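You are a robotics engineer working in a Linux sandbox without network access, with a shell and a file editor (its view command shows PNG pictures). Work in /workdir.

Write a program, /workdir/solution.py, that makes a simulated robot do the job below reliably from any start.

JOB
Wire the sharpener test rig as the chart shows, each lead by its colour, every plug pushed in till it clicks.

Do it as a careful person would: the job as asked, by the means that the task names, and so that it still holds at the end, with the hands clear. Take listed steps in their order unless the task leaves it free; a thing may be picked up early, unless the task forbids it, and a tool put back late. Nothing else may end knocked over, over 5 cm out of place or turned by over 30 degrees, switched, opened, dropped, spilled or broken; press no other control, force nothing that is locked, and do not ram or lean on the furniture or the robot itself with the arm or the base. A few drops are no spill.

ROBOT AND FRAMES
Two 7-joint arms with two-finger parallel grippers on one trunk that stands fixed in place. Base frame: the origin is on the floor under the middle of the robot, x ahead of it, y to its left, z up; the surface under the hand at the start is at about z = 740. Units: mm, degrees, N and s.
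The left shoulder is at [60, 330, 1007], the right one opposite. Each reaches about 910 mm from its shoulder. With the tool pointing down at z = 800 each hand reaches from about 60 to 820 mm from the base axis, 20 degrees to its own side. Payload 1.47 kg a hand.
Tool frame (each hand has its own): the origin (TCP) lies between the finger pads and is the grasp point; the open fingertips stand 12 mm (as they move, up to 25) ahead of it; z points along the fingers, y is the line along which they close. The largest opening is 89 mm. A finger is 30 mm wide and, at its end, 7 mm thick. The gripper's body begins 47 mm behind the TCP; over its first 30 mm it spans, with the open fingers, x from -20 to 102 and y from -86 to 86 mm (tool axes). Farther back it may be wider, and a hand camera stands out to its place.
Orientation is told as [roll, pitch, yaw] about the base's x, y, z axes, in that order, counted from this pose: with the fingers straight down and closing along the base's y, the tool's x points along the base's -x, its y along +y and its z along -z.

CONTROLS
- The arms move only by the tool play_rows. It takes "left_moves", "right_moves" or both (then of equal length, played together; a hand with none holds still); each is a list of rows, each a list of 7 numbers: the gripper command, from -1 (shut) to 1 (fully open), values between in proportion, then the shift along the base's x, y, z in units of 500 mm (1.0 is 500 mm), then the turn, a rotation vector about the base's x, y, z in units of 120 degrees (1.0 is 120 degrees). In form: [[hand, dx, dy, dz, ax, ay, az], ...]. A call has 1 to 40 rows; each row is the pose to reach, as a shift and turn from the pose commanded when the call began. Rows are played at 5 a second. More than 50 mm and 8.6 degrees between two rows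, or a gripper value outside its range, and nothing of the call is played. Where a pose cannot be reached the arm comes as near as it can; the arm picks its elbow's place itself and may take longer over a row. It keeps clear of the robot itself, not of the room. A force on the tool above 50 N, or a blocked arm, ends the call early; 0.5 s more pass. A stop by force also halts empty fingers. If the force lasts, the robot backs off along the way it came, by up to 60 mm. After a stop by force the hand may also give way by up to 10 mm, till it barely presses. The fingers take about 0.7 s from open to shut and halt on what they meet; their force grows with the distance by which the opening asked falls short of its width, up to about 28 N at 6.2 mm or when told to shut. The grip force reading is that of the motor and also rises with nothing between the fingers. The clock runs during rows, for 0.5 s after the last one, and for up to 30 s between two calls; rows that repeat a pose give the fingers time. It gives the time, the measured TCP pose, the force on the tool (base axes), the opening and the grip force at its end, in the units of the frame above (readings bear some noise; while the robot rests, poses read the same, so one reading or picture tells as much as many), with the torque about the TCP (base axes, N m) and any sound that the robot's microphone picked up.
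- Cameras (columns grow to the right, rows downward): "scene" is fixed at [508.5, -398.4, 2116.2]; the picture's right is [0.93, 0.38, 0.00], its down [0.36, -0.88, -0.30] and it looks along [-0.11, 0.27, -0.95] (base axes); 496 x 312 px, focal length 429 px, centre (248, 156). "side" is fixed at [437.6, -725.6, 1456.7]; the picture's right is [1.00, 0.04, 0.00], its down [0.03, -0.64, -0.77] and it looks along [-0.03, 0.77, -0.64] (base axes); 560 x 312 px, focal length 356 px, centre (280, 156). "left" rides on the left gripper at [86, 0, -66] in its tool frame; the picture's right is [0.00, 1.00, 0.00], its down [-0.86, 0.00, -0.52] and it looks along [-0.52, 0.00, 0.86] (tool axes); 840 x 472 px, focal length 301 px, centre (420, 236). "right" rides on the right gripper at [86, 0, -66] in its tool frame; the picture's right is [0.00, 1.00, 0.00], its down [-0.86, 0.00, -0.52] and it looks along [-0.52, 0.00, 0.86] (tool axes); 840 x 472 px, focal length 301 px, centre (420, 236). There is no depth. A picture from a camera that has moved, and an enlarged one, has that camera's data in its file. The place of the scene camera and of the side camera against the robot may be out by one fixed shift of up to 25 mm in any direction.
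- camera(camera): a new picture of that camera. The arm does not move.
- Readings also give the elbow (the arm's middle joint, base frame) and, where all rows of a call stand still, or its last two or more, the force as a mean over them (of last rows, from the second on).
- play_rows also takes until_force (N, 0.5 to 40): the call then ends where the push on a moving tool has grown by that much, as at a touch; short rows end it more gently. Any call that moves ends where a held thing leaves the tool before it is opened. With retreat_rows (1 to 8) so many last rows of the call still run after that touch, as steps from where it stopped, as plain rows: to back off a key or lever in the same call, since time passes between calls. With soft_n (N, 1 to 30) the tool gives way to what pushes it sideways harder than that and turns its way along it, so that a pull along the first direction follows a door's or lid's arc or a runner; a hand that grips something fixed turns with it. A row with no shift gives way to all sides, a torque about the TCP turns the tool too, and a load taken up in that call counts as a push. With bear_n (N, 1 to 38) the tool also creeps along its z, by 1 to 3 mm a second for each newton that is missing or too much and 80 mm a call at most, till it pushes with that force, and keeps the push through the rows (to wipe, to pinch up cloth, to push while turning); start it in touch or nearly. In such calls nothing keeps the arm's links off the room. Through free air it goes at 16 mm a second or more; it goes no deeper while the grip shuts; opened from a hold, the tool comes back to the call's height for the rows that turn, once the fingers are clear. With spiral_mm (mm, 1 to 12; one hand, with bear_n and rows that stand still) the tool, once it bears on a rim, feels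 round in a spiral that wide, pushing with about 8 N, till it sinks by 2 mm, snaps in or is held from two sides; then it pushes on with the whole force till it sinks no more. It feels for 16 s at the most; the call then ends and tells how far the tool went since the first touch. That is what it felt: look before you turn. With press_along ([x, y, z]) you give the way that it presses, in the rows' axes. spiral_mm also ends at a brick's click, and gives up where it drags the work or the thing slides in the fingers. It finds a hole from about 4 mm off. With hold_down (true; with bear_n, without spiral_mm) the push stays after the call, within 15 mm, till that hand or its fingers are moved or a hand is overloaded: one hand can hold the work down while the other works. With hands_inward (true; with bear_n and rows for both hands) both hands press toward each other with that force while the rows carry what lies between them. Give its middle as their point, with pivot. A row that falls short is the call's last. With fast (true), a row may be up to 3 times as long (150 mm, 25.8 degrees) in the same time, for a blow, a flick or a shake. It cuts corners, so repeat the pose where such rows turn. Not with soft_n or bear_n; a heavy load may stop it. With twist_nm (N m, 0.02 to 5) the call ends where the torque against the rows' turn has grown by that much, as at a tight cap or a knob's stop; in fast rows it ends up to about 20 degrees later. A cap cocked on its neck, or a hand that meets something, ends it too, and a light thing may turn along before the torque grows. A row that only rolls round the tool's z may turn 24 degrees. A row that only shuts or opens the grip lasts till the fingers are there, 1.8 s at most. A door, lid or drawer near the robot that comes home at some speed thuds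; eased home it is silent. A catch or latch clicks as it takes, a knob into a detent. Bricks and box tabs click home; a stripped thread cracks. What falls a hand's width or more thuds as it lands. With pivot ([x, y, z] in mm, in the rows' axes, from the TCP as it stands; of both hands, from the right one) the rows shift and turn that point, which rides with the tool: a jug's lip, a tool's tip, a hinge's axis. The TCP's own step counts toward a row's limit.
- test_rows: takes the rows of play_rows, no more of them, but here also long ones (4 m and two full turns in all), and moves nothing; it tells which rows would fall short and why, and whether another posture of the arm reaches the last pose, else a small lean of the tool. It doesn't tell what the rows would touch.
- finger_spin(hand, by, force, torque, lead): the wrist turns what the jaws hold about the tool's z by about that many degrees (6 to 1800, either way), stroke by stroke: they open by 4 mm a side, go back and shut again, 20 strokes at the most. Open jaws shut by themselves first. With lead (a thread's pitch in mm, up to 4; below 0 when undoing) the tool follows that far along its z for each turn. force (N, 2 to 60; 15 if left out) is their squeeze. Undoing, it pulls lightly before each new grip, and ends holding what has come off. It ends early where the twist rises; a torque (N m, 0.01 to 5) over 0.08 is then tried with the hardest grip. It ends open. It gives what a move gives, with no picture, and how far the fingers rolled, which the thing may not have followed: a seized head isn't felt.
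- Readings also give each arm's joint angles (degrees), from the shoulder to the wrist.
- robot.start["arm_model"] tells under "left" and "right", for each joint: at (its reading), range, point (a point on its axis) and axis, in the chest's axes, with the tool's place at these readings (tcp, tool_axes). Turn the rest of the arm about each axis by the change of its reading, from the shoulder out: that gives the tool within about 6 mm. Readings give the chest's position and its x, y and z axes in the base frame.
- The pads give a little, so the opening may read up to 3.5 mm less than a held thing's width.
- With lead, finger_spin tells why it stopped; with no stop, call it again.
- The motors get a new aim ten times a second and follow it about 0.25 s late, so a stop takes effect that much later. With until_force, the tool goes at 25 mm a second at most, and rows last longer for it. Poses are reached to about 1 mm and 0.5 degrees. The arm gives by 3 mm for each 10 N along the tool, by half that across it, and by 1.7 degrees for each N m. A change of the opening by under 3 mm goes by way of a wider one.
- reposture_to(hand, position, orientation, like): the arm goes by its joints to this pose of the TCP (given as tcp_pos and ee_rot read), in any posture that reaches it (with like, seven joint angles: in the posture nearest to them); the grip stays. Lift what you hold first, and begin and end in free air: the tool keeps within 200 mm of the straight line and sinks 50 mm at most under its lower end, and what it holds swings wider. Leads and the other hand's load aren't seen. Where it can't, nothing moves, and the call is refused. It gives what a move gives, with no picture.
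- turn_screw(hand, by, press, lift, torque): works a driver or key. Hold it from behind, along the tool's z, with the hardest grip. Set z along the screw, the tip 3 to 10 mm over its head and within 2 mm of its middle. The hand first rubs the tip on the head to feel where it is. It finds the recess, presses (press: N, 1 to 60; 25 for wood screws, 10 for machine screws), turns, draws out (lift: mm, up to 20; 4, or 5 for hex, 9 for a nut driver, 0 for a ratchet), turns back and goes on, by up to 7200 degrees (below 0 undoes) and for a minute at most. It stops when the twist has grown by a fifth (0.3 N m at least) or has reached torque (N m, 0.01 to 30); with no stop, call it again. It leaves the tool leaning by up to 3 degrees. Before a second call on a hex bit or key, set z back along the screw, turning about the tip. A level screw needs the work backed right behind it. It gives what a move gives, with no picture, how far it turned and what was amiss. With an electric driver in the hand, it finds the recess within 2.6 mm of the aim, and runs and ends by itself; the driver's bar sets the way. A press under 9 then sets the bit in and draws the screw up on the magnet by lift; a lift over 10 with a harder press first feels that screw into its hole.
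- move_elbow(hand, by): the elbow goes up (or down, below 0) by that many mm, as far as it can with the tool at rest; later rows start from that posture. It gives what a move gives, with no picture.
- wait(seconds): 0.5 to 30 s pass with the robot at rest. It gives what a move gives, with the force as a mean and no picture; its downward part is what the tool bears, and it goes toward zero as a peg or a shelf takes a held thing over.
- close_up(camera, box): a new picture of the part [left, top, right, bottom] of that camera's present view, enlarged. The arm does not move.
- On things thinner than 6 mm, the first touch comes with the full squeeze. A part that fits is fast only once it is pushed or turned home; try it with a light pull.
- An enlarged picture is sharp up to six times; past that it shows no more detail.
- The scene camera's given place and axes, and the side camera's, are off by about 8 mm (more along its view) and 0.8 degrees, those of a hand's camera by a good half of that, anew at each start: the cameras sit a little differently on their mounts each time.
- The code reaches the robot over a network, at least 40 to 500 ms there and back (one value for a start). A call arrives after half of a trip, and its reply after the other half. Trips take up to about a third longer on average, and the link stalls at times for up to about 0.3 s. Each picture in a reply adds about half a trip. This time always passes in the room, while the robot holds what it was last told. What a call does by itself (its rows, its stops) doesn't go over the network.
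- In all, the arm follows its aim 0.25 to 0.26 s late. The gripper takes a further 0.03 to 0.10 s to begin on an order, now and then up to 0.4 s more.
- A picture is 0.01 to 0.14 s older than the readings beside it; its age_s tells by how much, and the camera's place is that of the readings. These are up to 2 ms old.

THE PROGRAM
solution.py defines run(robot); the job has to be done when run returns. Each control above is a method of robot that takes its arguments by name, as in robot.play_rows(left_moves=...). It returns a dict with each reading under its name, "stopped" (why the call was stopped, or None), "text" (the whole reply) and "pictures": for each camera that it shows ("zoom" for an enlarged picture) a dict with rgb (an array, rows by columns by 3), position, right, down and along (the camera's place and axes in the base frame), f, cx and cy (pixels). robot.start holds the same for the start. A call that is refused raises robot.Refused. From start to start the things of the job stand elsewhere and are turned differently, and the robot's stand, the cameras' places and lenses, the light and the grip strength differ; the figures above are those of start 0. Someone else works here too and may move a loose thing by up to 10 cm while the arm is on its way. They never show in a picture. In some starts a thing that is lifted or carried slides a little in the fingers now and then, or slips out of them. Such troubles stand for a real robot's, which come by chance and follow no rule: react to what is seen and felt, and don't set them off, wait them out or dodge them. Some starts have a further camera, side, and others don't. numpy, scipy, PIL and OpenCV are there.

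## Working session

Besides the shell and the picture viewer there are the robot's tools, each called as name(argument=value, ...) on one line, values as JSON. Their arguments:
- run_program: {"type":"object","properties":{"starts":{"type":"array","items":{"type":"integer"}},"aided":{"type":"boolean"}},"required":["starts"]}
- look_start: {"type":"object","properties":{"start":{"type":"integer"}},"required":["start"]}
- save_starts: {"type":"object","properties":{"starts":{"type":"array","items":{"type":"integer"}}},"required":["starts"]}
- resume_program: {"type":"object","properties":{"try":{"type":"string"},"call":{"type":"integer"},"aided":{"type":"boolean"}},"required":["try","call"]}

Start 0 reads:
time_s: 0.0
left_tcp_pos: [363.8, 144.8, 1147.8]
left_ee_rot: [0.0, 0.0, 0.0]
left_wrist_force: [0.8, -0.7, -0.2]
left_moment: [-0.01, -0.01, 0.01]
left_grip_width: 88.6
left_gripper_force: 0.0
left_joint angles: [49.7, -22.2, -13.7, 108.3, -5.1, 93.3, -143.3]
left_elbow: [28.8, 387.6, 1296.2]
right_tcp_pos: [351.9, -171.5, 1179.7]
right_ee_rot: [0.0, 0.0, 0.0]
right_wrist_force: [-0.2, -0.4, -0.8]
right_moment: [0.01, 0.01, -0.02]
right_grip_width: 88.8
right_gripper_force: 0.0
right_joint angles: [66.6, -27.5, -25.4, 104.4, -11.6, 100.6, -138.4]
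right_elbow: [43.5, -423.6, 1287.9]
chest position: [0.0, -0.1, 1007.1]
chest axes: [[1.0, -0.0002, 0.0], [0.0002, 1.0, 0.0], [0.0, 0.0, 1.0]]
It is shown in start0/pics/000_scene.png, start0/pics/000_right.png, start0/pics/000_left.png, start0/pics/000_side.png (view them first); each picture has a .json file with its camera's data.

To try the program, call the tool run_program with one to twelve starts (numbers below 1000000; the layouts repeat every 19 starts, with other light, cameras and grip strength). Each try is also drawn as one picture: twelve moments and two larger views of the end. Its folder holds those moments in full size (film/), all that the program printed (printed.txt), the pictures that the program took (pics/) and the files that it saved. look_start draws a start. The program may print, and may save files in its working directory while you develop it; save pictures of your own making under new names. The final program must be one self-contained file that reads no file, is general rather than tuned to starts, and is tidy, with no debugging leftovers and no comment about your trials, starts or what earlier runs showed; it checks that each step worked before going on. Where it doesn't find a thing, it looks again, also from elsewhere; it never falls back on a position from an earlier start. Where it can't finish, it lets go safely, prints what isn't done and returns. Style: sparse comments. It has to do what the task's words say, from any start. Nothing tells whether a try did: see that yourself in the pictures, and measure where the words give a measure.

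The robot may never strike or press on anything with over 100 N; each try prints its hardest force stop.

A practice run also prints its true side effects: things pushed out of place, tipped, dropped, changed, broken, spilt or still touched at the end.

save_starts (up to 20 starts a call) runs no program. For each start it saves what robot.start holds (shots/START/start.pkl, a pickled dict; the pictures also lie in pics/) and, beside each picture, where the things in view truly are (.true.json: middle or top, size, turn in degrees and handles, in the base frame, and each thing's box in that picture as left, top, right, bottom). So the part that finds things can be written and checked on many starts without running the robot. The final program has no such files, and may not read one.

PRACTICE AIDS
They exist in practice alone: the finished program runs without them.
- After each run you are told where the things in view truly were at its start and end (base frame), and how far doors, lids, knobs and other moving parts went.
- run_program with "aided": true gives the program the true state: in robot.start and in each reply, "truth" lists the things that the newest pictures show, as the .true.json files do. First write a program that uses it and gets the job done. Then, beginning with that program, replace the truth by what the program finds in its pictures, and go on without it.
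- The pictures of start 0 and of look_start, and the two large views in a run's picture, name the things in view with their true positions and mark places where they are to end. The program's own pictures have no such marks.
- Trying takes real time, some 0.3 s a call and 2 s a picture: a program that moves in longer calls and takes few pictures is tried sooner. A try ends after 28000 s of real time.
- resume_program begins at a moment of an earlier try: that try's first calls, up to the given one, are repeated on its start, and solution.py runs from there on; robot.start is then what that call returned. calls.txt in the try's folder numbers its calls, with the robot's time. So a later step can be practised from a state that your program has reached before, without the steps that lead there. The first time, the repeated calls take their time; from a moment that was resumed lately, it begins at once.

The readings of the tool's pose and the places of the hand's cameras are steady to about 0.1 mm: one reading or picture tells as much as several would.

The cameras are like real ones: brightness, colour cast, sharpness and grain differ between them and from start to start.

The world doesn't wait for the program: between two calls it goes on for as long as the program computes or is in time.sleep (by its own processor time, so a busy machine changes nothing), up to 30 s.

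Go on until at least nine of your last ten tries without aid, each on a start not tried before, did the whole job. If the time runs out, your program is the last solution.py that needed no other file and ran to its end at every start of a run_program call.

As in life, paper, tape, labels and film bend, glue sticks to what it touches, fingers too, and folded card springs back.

```bash
cd /workdir; ls -laR . | head -50; cat start0/pics/*.json
```

```text
.:
total 16
drwxr-xr-x  4 agent agent 4096 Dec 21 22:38 .
drwxr-xr-x 22 root  root  4096 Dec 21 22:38 ..
drwxr-xr-x  2 agent agent 4096 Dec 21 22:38 pics
drwxr-xr-x  3 agent agent 4096 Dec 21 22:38 start0

./pics:
total 8
drwxr-xr-x 2 agent agent 4096 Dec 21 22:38 .
drwxr-xr-x 4 agent agent 4096 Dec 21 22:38 ..

./start0:
total 12
drwxr-xr-x 3 agent agent 4096 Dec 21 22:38 .
drwxr-xr-x 4 agent agent 4096 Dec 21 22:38 ..
drwxr-xr-x 2 agent agent 4096 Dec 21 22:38 pics

./start0/pics:
total 1392
drwxr-xr-x 2 agent agent   4096 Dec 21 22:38 .
drwxr-xr-x 3 agent agent   4096 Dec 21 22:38 ..
-rw-r--r-- 1 agent agent    192 Jan  1  1970 000_left.json
-rw-r--r-- 1 agent agent 473245 Jan  1  1970 000_left.png
-rw-r--r-- 1 agent agent    196 Jan  1  1970 000_right.json
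-rw-r--r-- 1 agent agent 457366 Jan  1  1970 000_right.png
-rw-r--r-- 1 agent agent    195 Jan  1  1970 000_scene.json
-rw-r--r-- 1 agent agent 217689 Jan  1  1970 000_scene.png
-rw-r--r-- 1 agent agent    194 Jan  1  1970 000_side.json
-rw-r--r-- 1 agent agent 243098 Jan  1  1970 000_side.png
{"position": [277.1, 144.8, 1213.8], "right": [-0.0, 1.0, -0.0003], "down": [0.8558, 0.0003, 0.5172], "along": [0.5172, -0.0002, -0.8558], "f": 301.3, "cx": 420.0, "cy": 236.0, "age_s": 0.014}{"position": [265.7, -171.5, 1245.9], "right": [-0.0001, 1.0, -0.0002], "down": [0.8559, 0.0002, 0.5172], "along": [0.5172, -0.0002, -0.8559], "f": 301.3, "cx": 420.0, "cy": 236.0, "age_s": 0.038}{"position": [508.5, -398.4, 2116.2], "right": [0.926, 0.3774, 0.0], "down": [0.3604, -0.8843, -0.2969], "along": [-0.1121, 0.2749, -0.9549], "f": 428.6, "cx": 248.0, "cy": 156.0, "age_s": 0.018}{"position": [437.6, -725.6, 1456.7], "right": [0.999, 0.045, 0.0], "down": [0.0289, -0.6416, -0.7665], "along": [-0.0345, 0.7657, -0.6422], "f": 355.5, "cx": 280.0, "cy": 156.0, "age_s": 0.043}
```

View /workdir/start0/pics/000_scene.png

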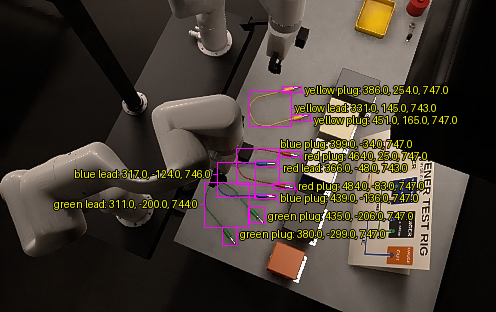

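View /workdir/start0/pics/000_right.png

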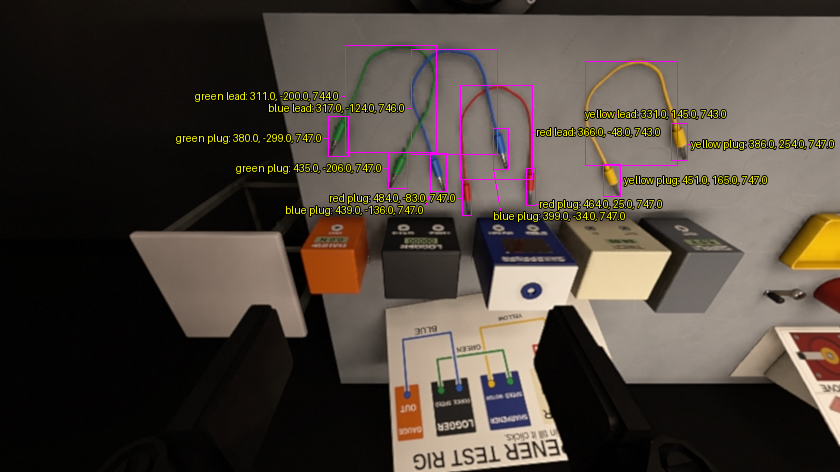

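View /workdir/start0/pics/000_left.png

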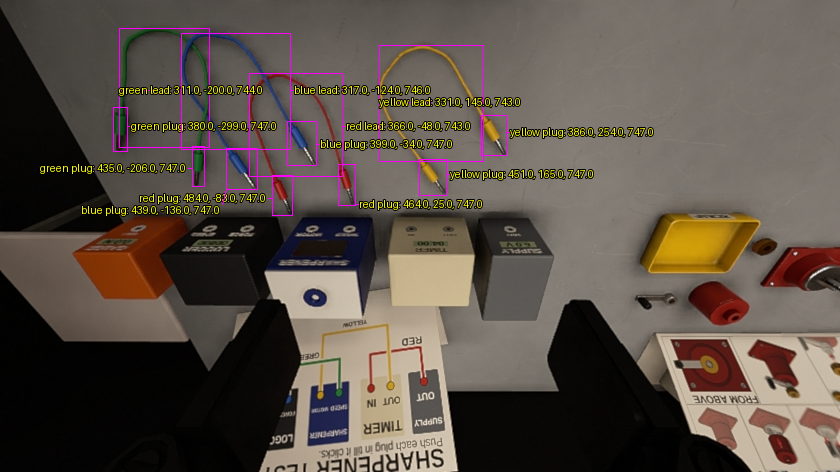

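View /workdir/start0/pics/000_side.png

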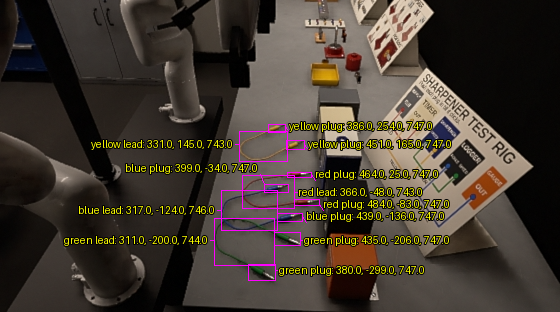

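save_starts(starts=[0,1,2,3,4,5,6,7,8,9,10,11,12,13,14,15,16,17,18])

```text
shots/0: start.pkl, pics/000_scene.true.json, pics/000_right.true.json, pics/000_left.true.json, pics/000_side.true.json
shots/1: start.pkl, pics/000_scene.true.json, pics/000_right.true.json, pics/000_left.true.json, pics/000_side.true.json
shots/2: start.pkl, pics/000_scene.true.json, pics/000_right.true.json, pics/000_left.true.json, pics/000_side.true.json
shots/3: start.pkl, pics/000_scene.true.json, pics/000_right.true.json, pics/000_left.true.json, pics/000_side.true.json
shots/4: start.pkl, pics/000_scene.true.json, pics/000_right.true.json, pics/000_left.true.json, pics/000_side.true.json
shots/5: start.pkl, pics/000_scene.true.json, pics/000_right.true.json, pics/000_left.true.json, pics/000_side.true.json
shots/6: start.pkl, pics/000_scene.true.json, pics/000_right.true.json, pics/000_left.true.json, pics/000_side.true.json
shots/7: start.pkl, pics/000_scene.true.json, pics/000_right.true.json, pics/000_left.true.json, pics/000_side.true.json
shots/8: start.pkl, pics/000_scene.true.json, pics/000_right.true.json, pics/000_left.true.json, pics/000_side.true.json
shots/9: start.pkl, pics/000_scene.true.json, pics/000_right.true.json, pics/000_left.true.json, pics/000_side.true.json
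shots/10: start.pkl, pics/000_scene.true.json, pics/000_right.true.json, pics/000_left.true.json, pics/000_side.true.json
shots/11: start.pkl, pics/000_scene.true.json, pics/000_right.true.json, pics/000_left.true.json, pics/000_side.true.json
shots/12: start.pkl, pics/000_scene.true.json, pics/000_right.true.json, pics/000_left.true.json, pics/000_side.true.json
shots/13: start.pkl, pics/000_scene.true.json, pics/000_right.true.json, pics/000_left.true.json, pics/000_side.true.json
shots/14: start.pkl, pics/000_scene.true.json, pics/000_right.true.json, pics/000_left.true.json, pics/000_side.true.json
shots/15: start.pkl, pics/000_scene.true.json, pics/000_right.true.json, pics/000_left.true.json, pics/000_side.true.json
shots/16: start.pkl, pics/000_scene.true.json, pics/000_right.true.json, pics/000_left.true.json, pics/000_side.true.json
shots/17: start.pkl, pics/000_scene.true.json, pics/000_right.true.json, pics/000_left.true.json, pics/000_side.true.json
shots/18: start.pkl, pics/000_scene.true.json, pics/000_right.true.json, pics/000_left.true.json, pics/000_side.true.json
```

```bash
cd /workdir; ls -R . | head -60; nproc; free -g; python3 -V; pip list 2>/dev/null
```

```text
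.:
pics
shots
start0

./pics:

./shots:
0
1
10
11
12
13
14
15
16
17
18
2
3
4
5
6
7
8
9

./shots/0:
pics
start.pkl

./shots/0/pics:
000_left.json
000_left.png
000_left.true.json
000_right.json
000_right.png
000_right.true.json
000_scene.json
000_scene.png
000_scene.true.json
000_side.json
000_side.png
000_side.true.json

./shots/1:
pics
start.pkl

./shots/1/pics:
000_left.json
000_left.png
000_left.true.json
000_right.json
000_right.png
000_right.true.json
000_scene.json
000_scene.png
000_scene.true.json
2
               total        used        free      shared  buff/cache   available
Mem:               3           0           3           0           0           3
Swap:              0           0           0
Python 3.13.15
```

```bash
cd /workdir; cat shots/0/pics/000_right.true.json; echo; cat shots/0/pics/000_scene.true.json; echo; python3 -c "
import pickle,numpy as np
s=pickle.load(open('shots/0/start.pkl','rb'))
for k,v in s.items():
    if k=='pictures':
        for c,p in v.items(): print(c,{a:(b.shape if a=='rgb' else b) for a,b in p.items()})
    else: print(k,repr(v))
import scipy,cv2,PIL; print(np.__version__,scipy.__version__,cv2.__version__,PIL.__version__)
"; python3 -c "import matplotlib" ; python3 -c "import torch"; python3 -c "import sklearn"; fc-list | head; find / -name "*.ttf" 2>/dev/null | head
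```

```text
{"time_s": 0.0, "things": [{"name": "red lead", "centre": [366.0, -48.0, 743.0], "corners": [[451.0, -89.0, 747.0], [432.0, 20.0, 747.0], [322.0, -17.0, 742.0], [334.0, -93.0, 742.0]], "top_z": 747.0, "box": [460, 85, 532, 179]}, {"name": "red plug", "centre": [464.0, 25.0, 747.0], "size": [14.0, 14.0, 70.0], "yaw": -80.0, "tilt": 90, "foot_top_z": [740.0, 754.0], "box": [526, 168, 535, 205]}, {"name": "red plug", "centre": [484.0, -83.0, 747.0], "size": [14.0, 14.0, 70.0], "yaw": -80.0, "tilt": 90, "foot_top_z": [740.0, 754.0], "box": [462, 179, 471, 215]}, {"name": "yellow lead", "centre": [331.0, 145.0, 743.0], "corners": [[425.0, 145.0, 747.0], [360.0, 234.0, 747.0], [275.0, 153.0, 742.0], [322.0, 88.0, 742.0]], "top_z": 747.0, "box": [585, 61, 677, 165]}, {"name": "yellow plug", "centre": [386.0, 254.0, 747.0], "size": [14.0, 14.0, 70.0], "yaw": -54.0, "tilt": 90, "foot_top_z": [740.0, 754.0], "box": [671, 123, 687, 160]}, {"name": "yellow plug", "centre": [451.0, 165.0, 747.0], "size": [14.0, 14.0, 70.0], "yaw": -54.0, "tilt": 90, "foot_top_z": [740.0, 754.0], "box": [603, 164, 620, 196]}, {"name": "green lead", "centre": [311.0, -200.0, 744.0], "corners": [[405.0, -192.0, 748.0], [286.0, -148.0, 743.0], [258.0, -208.0, 742.0], [351.0, -283.0, 747.0]], "top_z": 748.0, "box": [345, 45, 436, 152]}, {"name": "green plug", "centre": [435.0, -206.0, 747.0], "size": [14.0, 14.0, 70.0], "yaw": -115.0, "tilt": 88, "foot_top_z": [738.0, 756.0], "box": [388, 152, 407, 188]}, {"name": "green plug", "centre": [380.0, -299.0, 747.0], "size": [14.0, 14.0, 70.0], "yaw": -120.0, "tilt": 90, "foot_top_z": [740.0, 754.0], "box": [328, 116, 348, 156]}, {"name": "blue lead", "centre": [317.0, -124.0, 746.0], "corners": [[408.0, -148.0, 747.0], [369.0, -47.0, 747.0], [266.0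, -98.0, 748.0], [299.0, -176.0, 744.0]], "top_z": 748.0, "box": [411, 49, 497, 154]}, {"name": "blue plug", "centre": [399.0, -34.0, 747.0], "size": [14.0, 14.0, 70.0], "yaw": -68.0, "tilt": 90, "foot_top_z": [739.0, 755.0], "box": [493, 128, 508, 169]}, {"name": "blue plug", "centre": [439.0, -136.0, 747.0], "size": [14.0, 14.0, 70.0], "yaw": -70.0, "tilt": 90, "foot_top_z": [739.0, 754.0], "box": [430, 153, 446, 191]}]}
{"time_s": 0.0, "things": [{"name": "red lead", "centre": [366.0, -48.0, 743.0], "corners": [[451.0, -89.0, 747.0], [432.0, 20.0, 747.0], [322.0, -17.0, 742.0], [334.0, -93.0, 742.0]], "top_z": 747.0, "box": [236, 148, 279, 184]}, {"name": "red plug", "centre": [464.0, 25.0, 747.0], "size": [14.0, 14.0, 70.0], "yaw": -80.0, "tilt": 90, "foot_top_z": [740.0, 754.0], "box": [279, 151, 300, 157]}, {"name": "red plug", "centre": [484.0, -83.0, 747.0], "size": [14.0, 14.0, 70.0], "yaw": -80.0, "tilt": 90, "foot_top_z": [740.0, 754.0], "box": [273, 183, 294, 189]}, {"name": "yellow lead", "centre": [331.0, 145.0, 743.0], "corners": [[425.0, 145.0, 747.0], [360.0, 234.0, 747.0], [275.0, 153.0, 742.0], [322.0, 88.0, 742.0]], "top_z": 747.0, "box": [249, 91, 291, 126]}, {"name": "yellow plug", "centre": [386.0, 254.0, 747.0], "size": [14.0, 14.0, 70.0], "yaw": -54.0, "tilt": 90, "foot_top_z": [740.0, 754.0], "box": [282, 86, 301, 92]}, {"name": "yellow plug", "centre": [451.0, 165.0, 747.0], "size": [14.0, 14.0, 70.0], "yaw": -54.0, "tilt": 90, "foot_top_z": [740.0, 754.0], "box": [291, 114, 310, 121]}, {"name": "green lead", "centre": [311.0, -200.0, 744.0], "corners": [[405.0, -192.0, 748.0], [286.0, -148.0, 743.0], [258.0, -208.0, 742.0], [351.0, -283.0, 747.0]], "top_z": 748.0, "box": [204, 182, 249, 227]}, {"name": "green plug", "centre": [435.0, -206.0, 747.0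], "size": [14.0, 14.0, 70.0], "yaw": -115.0, "tilt": 88, "foot_top_z": [738.0, 756.0], "box": [248, 207, 264, 223]}, {"name": "green plug", "centre": [380.0, -299.0, 747.0], "size": [14.0, 14.0, 70.0], "yaw": -120.0, "tilt": 90, "foot_top_z": [740.0, 754.0], "box": [222, 227, 236, 245]}, {"name": "blue lead", "centre": [317.0, -124.0, 746.0], "corners": [[408.0, -148.0, 747.0], [369.0, -47.0, 747.0], [266.0, -98.0, 748.0], [299.0, -176.0, 744.0]], "top_z": 748.0, "box": [217, 162, 255, 197]}, {"name": "blue plug", "centre": [399.0, -34.0, 747.0], "size": [14.0, 14.0, 70.0], "yaw": -68.0, "tilt": 90, "foot_top_z": [739.0, 755.0], "box": [255, 161, 276, 166]}, {"name": "blue plug", "centre": [439.0, -136.0, 747.0], "size": [14.0, 14.0, 70.0], "yaw": -70.0, "tilt": 90, "foot_top_z": [739.0, 754.0], "box": [254, 194, 276, 198]}]}
stopped None
text 'time_s: 0.0\nleft_tcp_pos: [363.8, 144.8, 1147.8]\nleft_ee_rot: [0.0, 0.0, 0.0]\nleft_wrist_force: [0.8, -0.7, -0.2]\nleft_moment: [-0.01, -0.01, 0.01]\nleft_grip_width: 88.6\nleft_gripper_force: 0.0\nleft_joint angles: [49.7, -22.2, -13.7, 108.3, -5.1, 93.3, -143.3]\nleft_elbow: [28.8, 387.6, 1296.2]\nright_tcp_pos: [351.9, -171.5, 1179.7]\nright_ee_rot: [0.0, 0.0, 0.0]\nright_wrist_force: [-0.2, -0.4, -0.8]\nright_moment: [0.01, 0.01, -0.02]\nright_grip_width: 88.8\nright_gripper_force: 0.0\nright_joint angles: [66.6, -27.5, -25.4, 104.4, -11.6, 100.6, -138.4]\nright_elbow: [43.5, -423.6, 1287.9]\nchest position: [0.0, -0.1, 1007.1]\nchest axes: [[1.0, -0.0002, 0.0], [0.0002, 1.0, 0.0], [0.0, 0.0, 1.0]]'
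time_s 0.0
left_tcp_pos [363.8, 144.8, 1147.8]
left_ee_rot [0.0, 0.0, 0.0]
left_wrist_force [0.8, -0.7, -0.2]
left_moment [-0.01, -0.01, 0.01]
left_grip_width 88.6
left_gripper_force 0.0
left_joint angles [49.7, -22.2, -13.7, 108.3, -5.1, 93.3, -143.3]
left_elbow [28.8, 387.6, 1296.2]
right_tcp_pos [351.9, -171.5, 1179.7]
right_ee_rot [0.0, 0.0, 0.0]
right_wrist_force [-0.2, -0.4, -0.8]
right_moment [0.01, 0.01, -0.02]
right_grip_width 88.8
right_gripper_force 0.0
right_joint angles [66.6, -27.5, -25.4, 104.4, -11.6, 100.6, -138.4]
right_elbow [43.5, -423.6, 1287.9]
chest position [0.0, -0.1, 1007.1]
chest axes [[1.0, -0.0002, 0.0], [0.0002, 1.0, 0.0], [0.0, 0.0, 1.0]]
scene {'position': array([ 508.5, -398.4, 2116.2]), 'right': array([0.926 , 0.3774, 0.    ]), 'down': array([ 0.3604, -0.8843, -0.2969]), 'along': array([-0.1121,  0.2749, -0.9549]), 'f': 428.6, 'cx': 248.0, 'cy': 156.0, 'age_s': 0.018, 'rgb': (312, 496, 3)}
right {'position': array([ 265.7, -171.5, 1245.9]), 'right': array([-1.e-04,  1.e+00, -2.e-04]), 'down': array([8.559e-01, 2.000e-04, 5.172e-01]), 'along': array([ 5.172e-01, -2.000e-04, -8.559e-01]), 'f': 301.3, 'cx': 420.0, 'cy': 236.0, 'age_s': 0.038, 'rgb': (472, 840, 3)}
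left {'position': array([ 277.1,  144.8, 1213.8]), 'right': array([-0.e+00,  1.e+00, -3.e-04]), 'down': array([8.558e-01, 3.000e-04, 5.172e-01]), 'along': array([ 5.172e-01, -2.000e-04, -8.558e-01]), 'f': 301.3, 'cx': 420.0, 'cy': 236.0, 'age_s': 0.014, 'rgb': (472, 840, 3)}
side {'position': array([ 437.6, -725.6, 1456.7]), 'right': array([0.999, 0.045, 0.   ]), 'down': array([ 0.0289, -0.6416, -0.7665]), 'along': array([-0.0345,  0.7657, -0.6422]), 'f': 355.5, 'cx': 280.0, 'cy': 156.0, 'age_s': 0.043, 'rgb': (312, 560, 3)}
arm_model {'left': {'at': [49.7, -22.23, -13.65, 108.31, -5.14, 93.32, -143.28], 'range': [[-175.0, 175.0], [-116.0, 118.0], [-175.0, 175.0], [-3.0, 181.0], [-175.0, 175.0], [-95.0, 178.0], [-175.0, 175.0]], 'point': [[60.0, 330.0, 0.0], [60.0, 330.0, 0.0], [-11.7, 414.5, 271.2], [28.3, 386.5, 290.5], [302.9, 190.3, 387.5], [302.9, 190.3, 387.5], [363.8, 144.9, 290.5]], 'axis': [[0.0, 0.0, -1.0], [0.7626, 0.6468, 0.0], [0.2447, -0.2885, -0.9257], [0.5998, 0.7952, -0.0893], [-0.8002, 0.597, -0.0581], [0.598, 0.8015, 0.0001], [-0.0001, 0.0, 1.0]], 'slides': [False, False, False, False, False, False, False], 'tcp': [363.9, 144.9, 140.7], 'tool_axes': [[-1.0, 0.0001, -0.0001], [0.0001, 1.0, 0.0], [0.0001, 0.0, -1.0]]}, 'right': {'at': [66.63, -27.51, -25.4, 104.35, -11.63, 100.61, -138.37], 'range': [[-175.0, 175.0], [-116.0, 118.0], [-175.0, 175.0], [-3.0, 181.0], [-175.0, 175.0], [-95.0, 178.0], [-175.0, 175.0]], 'point': [[60.0, -330.0, 0.0], [60.0, -330.0, 0.0], [6.3, -454.2, 259.9], [43.7, -424.5, 281.8], [295.2, -221.9, 419.5], [295.2, -221.9, 419.5], [352.1, -171.4, 322.5]], 'axis': [[0.0, 0.0, 1.0], [-0.918, 0.3966, 0.0], [-0.1832, -0.424, 0.887], [-0.6784, 0.7075, 0.1981], [0.7347, 0.6529, 0.1843], [-0.6642, 0.7475, 0.0], [0.0, 0.0001, -1.0]], 'slides':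 [False, False, False, False, False, False, False], 'tcp': [352.1, -171.4, 172.7], 'tool_axes': [[-1.0, 0.0002, 0.0], [0.0002, 1.0, 0.0001], [0.0, 0.0001, -1.0]]}}
2.3.5 1.16.1 4.12.0 12.3.0
  File "<string>", line 1, in <module>
    import matplotlib
ModuleNotFoundError: No module named 'matplotlib'
Traceback (most recent call last):
  File "<string>", line 1, in <module>
    import torch
ModuleNotFoundError: No module named 'torch'
Traceback (most recent call last):
  File "<string>", line 1, in <module>
    import sklearn
ModuleNotFoundError: No module named 'sklearn'
bash: fc-list: command not found
```

```bash
cd /workdir; mkdir -p v; python3 -c "
import pickle,numpy as np
from PIL import Image, ImageDraw
for part,rng in enumerate([range(0,6),range(6,12),range(12,19)]):
    ims=[]
    for i in rng:
        s=pickle.load(open(f'shots/{i}/start.pkl','rb'))
        im=Image.fromarray(s['pictures']['right']['rgb']); ImageDraw.Draw(im).text((5,5),str(i)); ims.append(im)
        print(i,s['left_tcp_pos'],s['right_tcp_pos'],s['left_ee_rot'],s['right_ee_rot'],list(s['pictures']), s['pictures']['right']['f'],s['pictures']['left']['f'])
    W=Image.new('RGB',(1680,472*((len(ims)+1)//2)))
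    for k,im in enumerate(ims): W.paste(im,(840*(k%2),472*(k//2)))
    W.save(f'v/r{part}.png')
"
```

```text
0 [363.8, 144.8, 1147.8] [351.9, -171.5, 1179.7] [0.0, 0.0, 0.0] [0.0, 0.0, 0.0] ['scene', 'right', 'left', 'side'] 301.3 301.3
1 [376.7, 107.0, 1159.5] [372.6, -274.7, 1095.7] [0.0, 0.0, 0.0] [0.0, 0.0, 0.0] ['scene', 'right', 'left', 'side'] 301.3 301.3
2 [355.0, 165.2, 1091.5] [353.2, -168.9, 1172.8] [0.0, 0.0, 0.0] [0.0, 0.0, 0.0] ['scene', 'right', 'left', 'side'] 301.3 301.3
3 [320.6, 225.2, 1175.2] [318.3, -32.0, 1181.2] [0.0, 0.0, 0.0] [0.0, 0.0, 0.0] ['scene', 'right', 'left', 'side'] 301.3 301.3
4 [380.8, 90.3, 1126.3] [384.0, -257.8, 1116.6] [0.0, 0.0, 0.0] [0.0, 0.0, 0.0] ['scene', 'right', 'left', 'side'] 301.3 301.3
5 [369.5, 129.2, 1169.2] [347.3, -180.7, 1105.3] [0.0, 0.0, 0.0] [0.0, 0.0, 0.0] ['scene', 'right', 'left', 'side'] 301.3 301.3
6 [363.8, 144.3, 1139.4] [380.1, -94.7, 1150.5] [0.0, 0.0, 0.0] [0.0, 0.0, 0.0] ['scene', 'right', 'left', 'side'] 301.3 301.3
7 [361.6, 150.4, 1125.4] [363.4, -146.1, 1154.7] [0.0, 0.0, 0.0] [0.0, 0.0, 0.0] ['scene', 'right', 'left', 'side'] 301.3 301.3
8 [356.9, 161.3, 1129.1] [362.2, -148.7, 1149.3] [0.0, 0.0, 0.0] [0.0, 0.0, 0.0] ['scene', 'right', 'left', 'side'] 301.3 301.3
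9 [384.2, 75.3, 1160.3] [309.9, -239.2, 1147.9] [0.0, 0.0, 0.0] [0.0, 0.0, 0.0] ['scene', 'right', 'left', 'side'] 301.3 301.3
10 [365.3, 141.0, 1178.1] [360.7, -151.8, 1090.1] [0.0, 0.0, 0.0] [0.0, 0.0, 0.0] ['scene', 'right', 'left', 'side'] 301.3 301.3
11 [366.0, 283.5, 1135.3] [385.8, -67.3, 1169.3] [0.0, 0.0, 0.0] [0.0, 0.0, 0.0] ['scene', 'right', 'left', 'side'] 301.3 301.3
12 [359.5, 154.9, 1098.5] [371.5, -123.9, 1124.4] [0.0, 0.0, 0.0] [0.0, 0.0, 0.0] ['scene', 'right', 'left', 'side'] 301.3 301.3
13 [372.4, 120.4, 1143.9] [409.2, -216.2, 1089.0] [0.0, 0.0, 0.0] [0.0, 0.0, 0.0] ['scene', 'right', 'left', 'side'] 301.3 301.3
14 [371.3, 124.3, 1078.9] [348.8, -177.8, 1188.0] [0.0, 0.0, 0.0] [0.0, 0.0, 0.0] ['scene', 'right', 'left', 'side'] 301.3 301.3
15 [397.5, 236.8, 1082.1] [368.7, -132.0, 1080.6] [0.0, -0.1, 0.0] [0.0, 0.0, 0.0] ['scene', 'right', 'left', 'side'] 301.3 301.3
16 [448.8, 409.9, 1082.4] [503.3, -75.5, 1121.3] [0.0, 0.0, 0.0] [0.0, 0.0, 0.0] ['scene', 'right', 'left', 'side'] 301.3 301.3
17 [361.8, 150.4, 1085.9] [374.3, -115.3, 1093.3] [0.0, 0.0, 0.0] [0.0, 0.0, 0.0] ['scene', 'right', 'left', 'side'] 301.3 301.3
18 [285.6, 660.8, 1095.0] [457.9, -67.5, 1157.2] [0.0, 0.0, 0.0] [0.0, 0.0, 0.0] ['scene', 'right', 'left', 'side'] 301.3 301.3
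```

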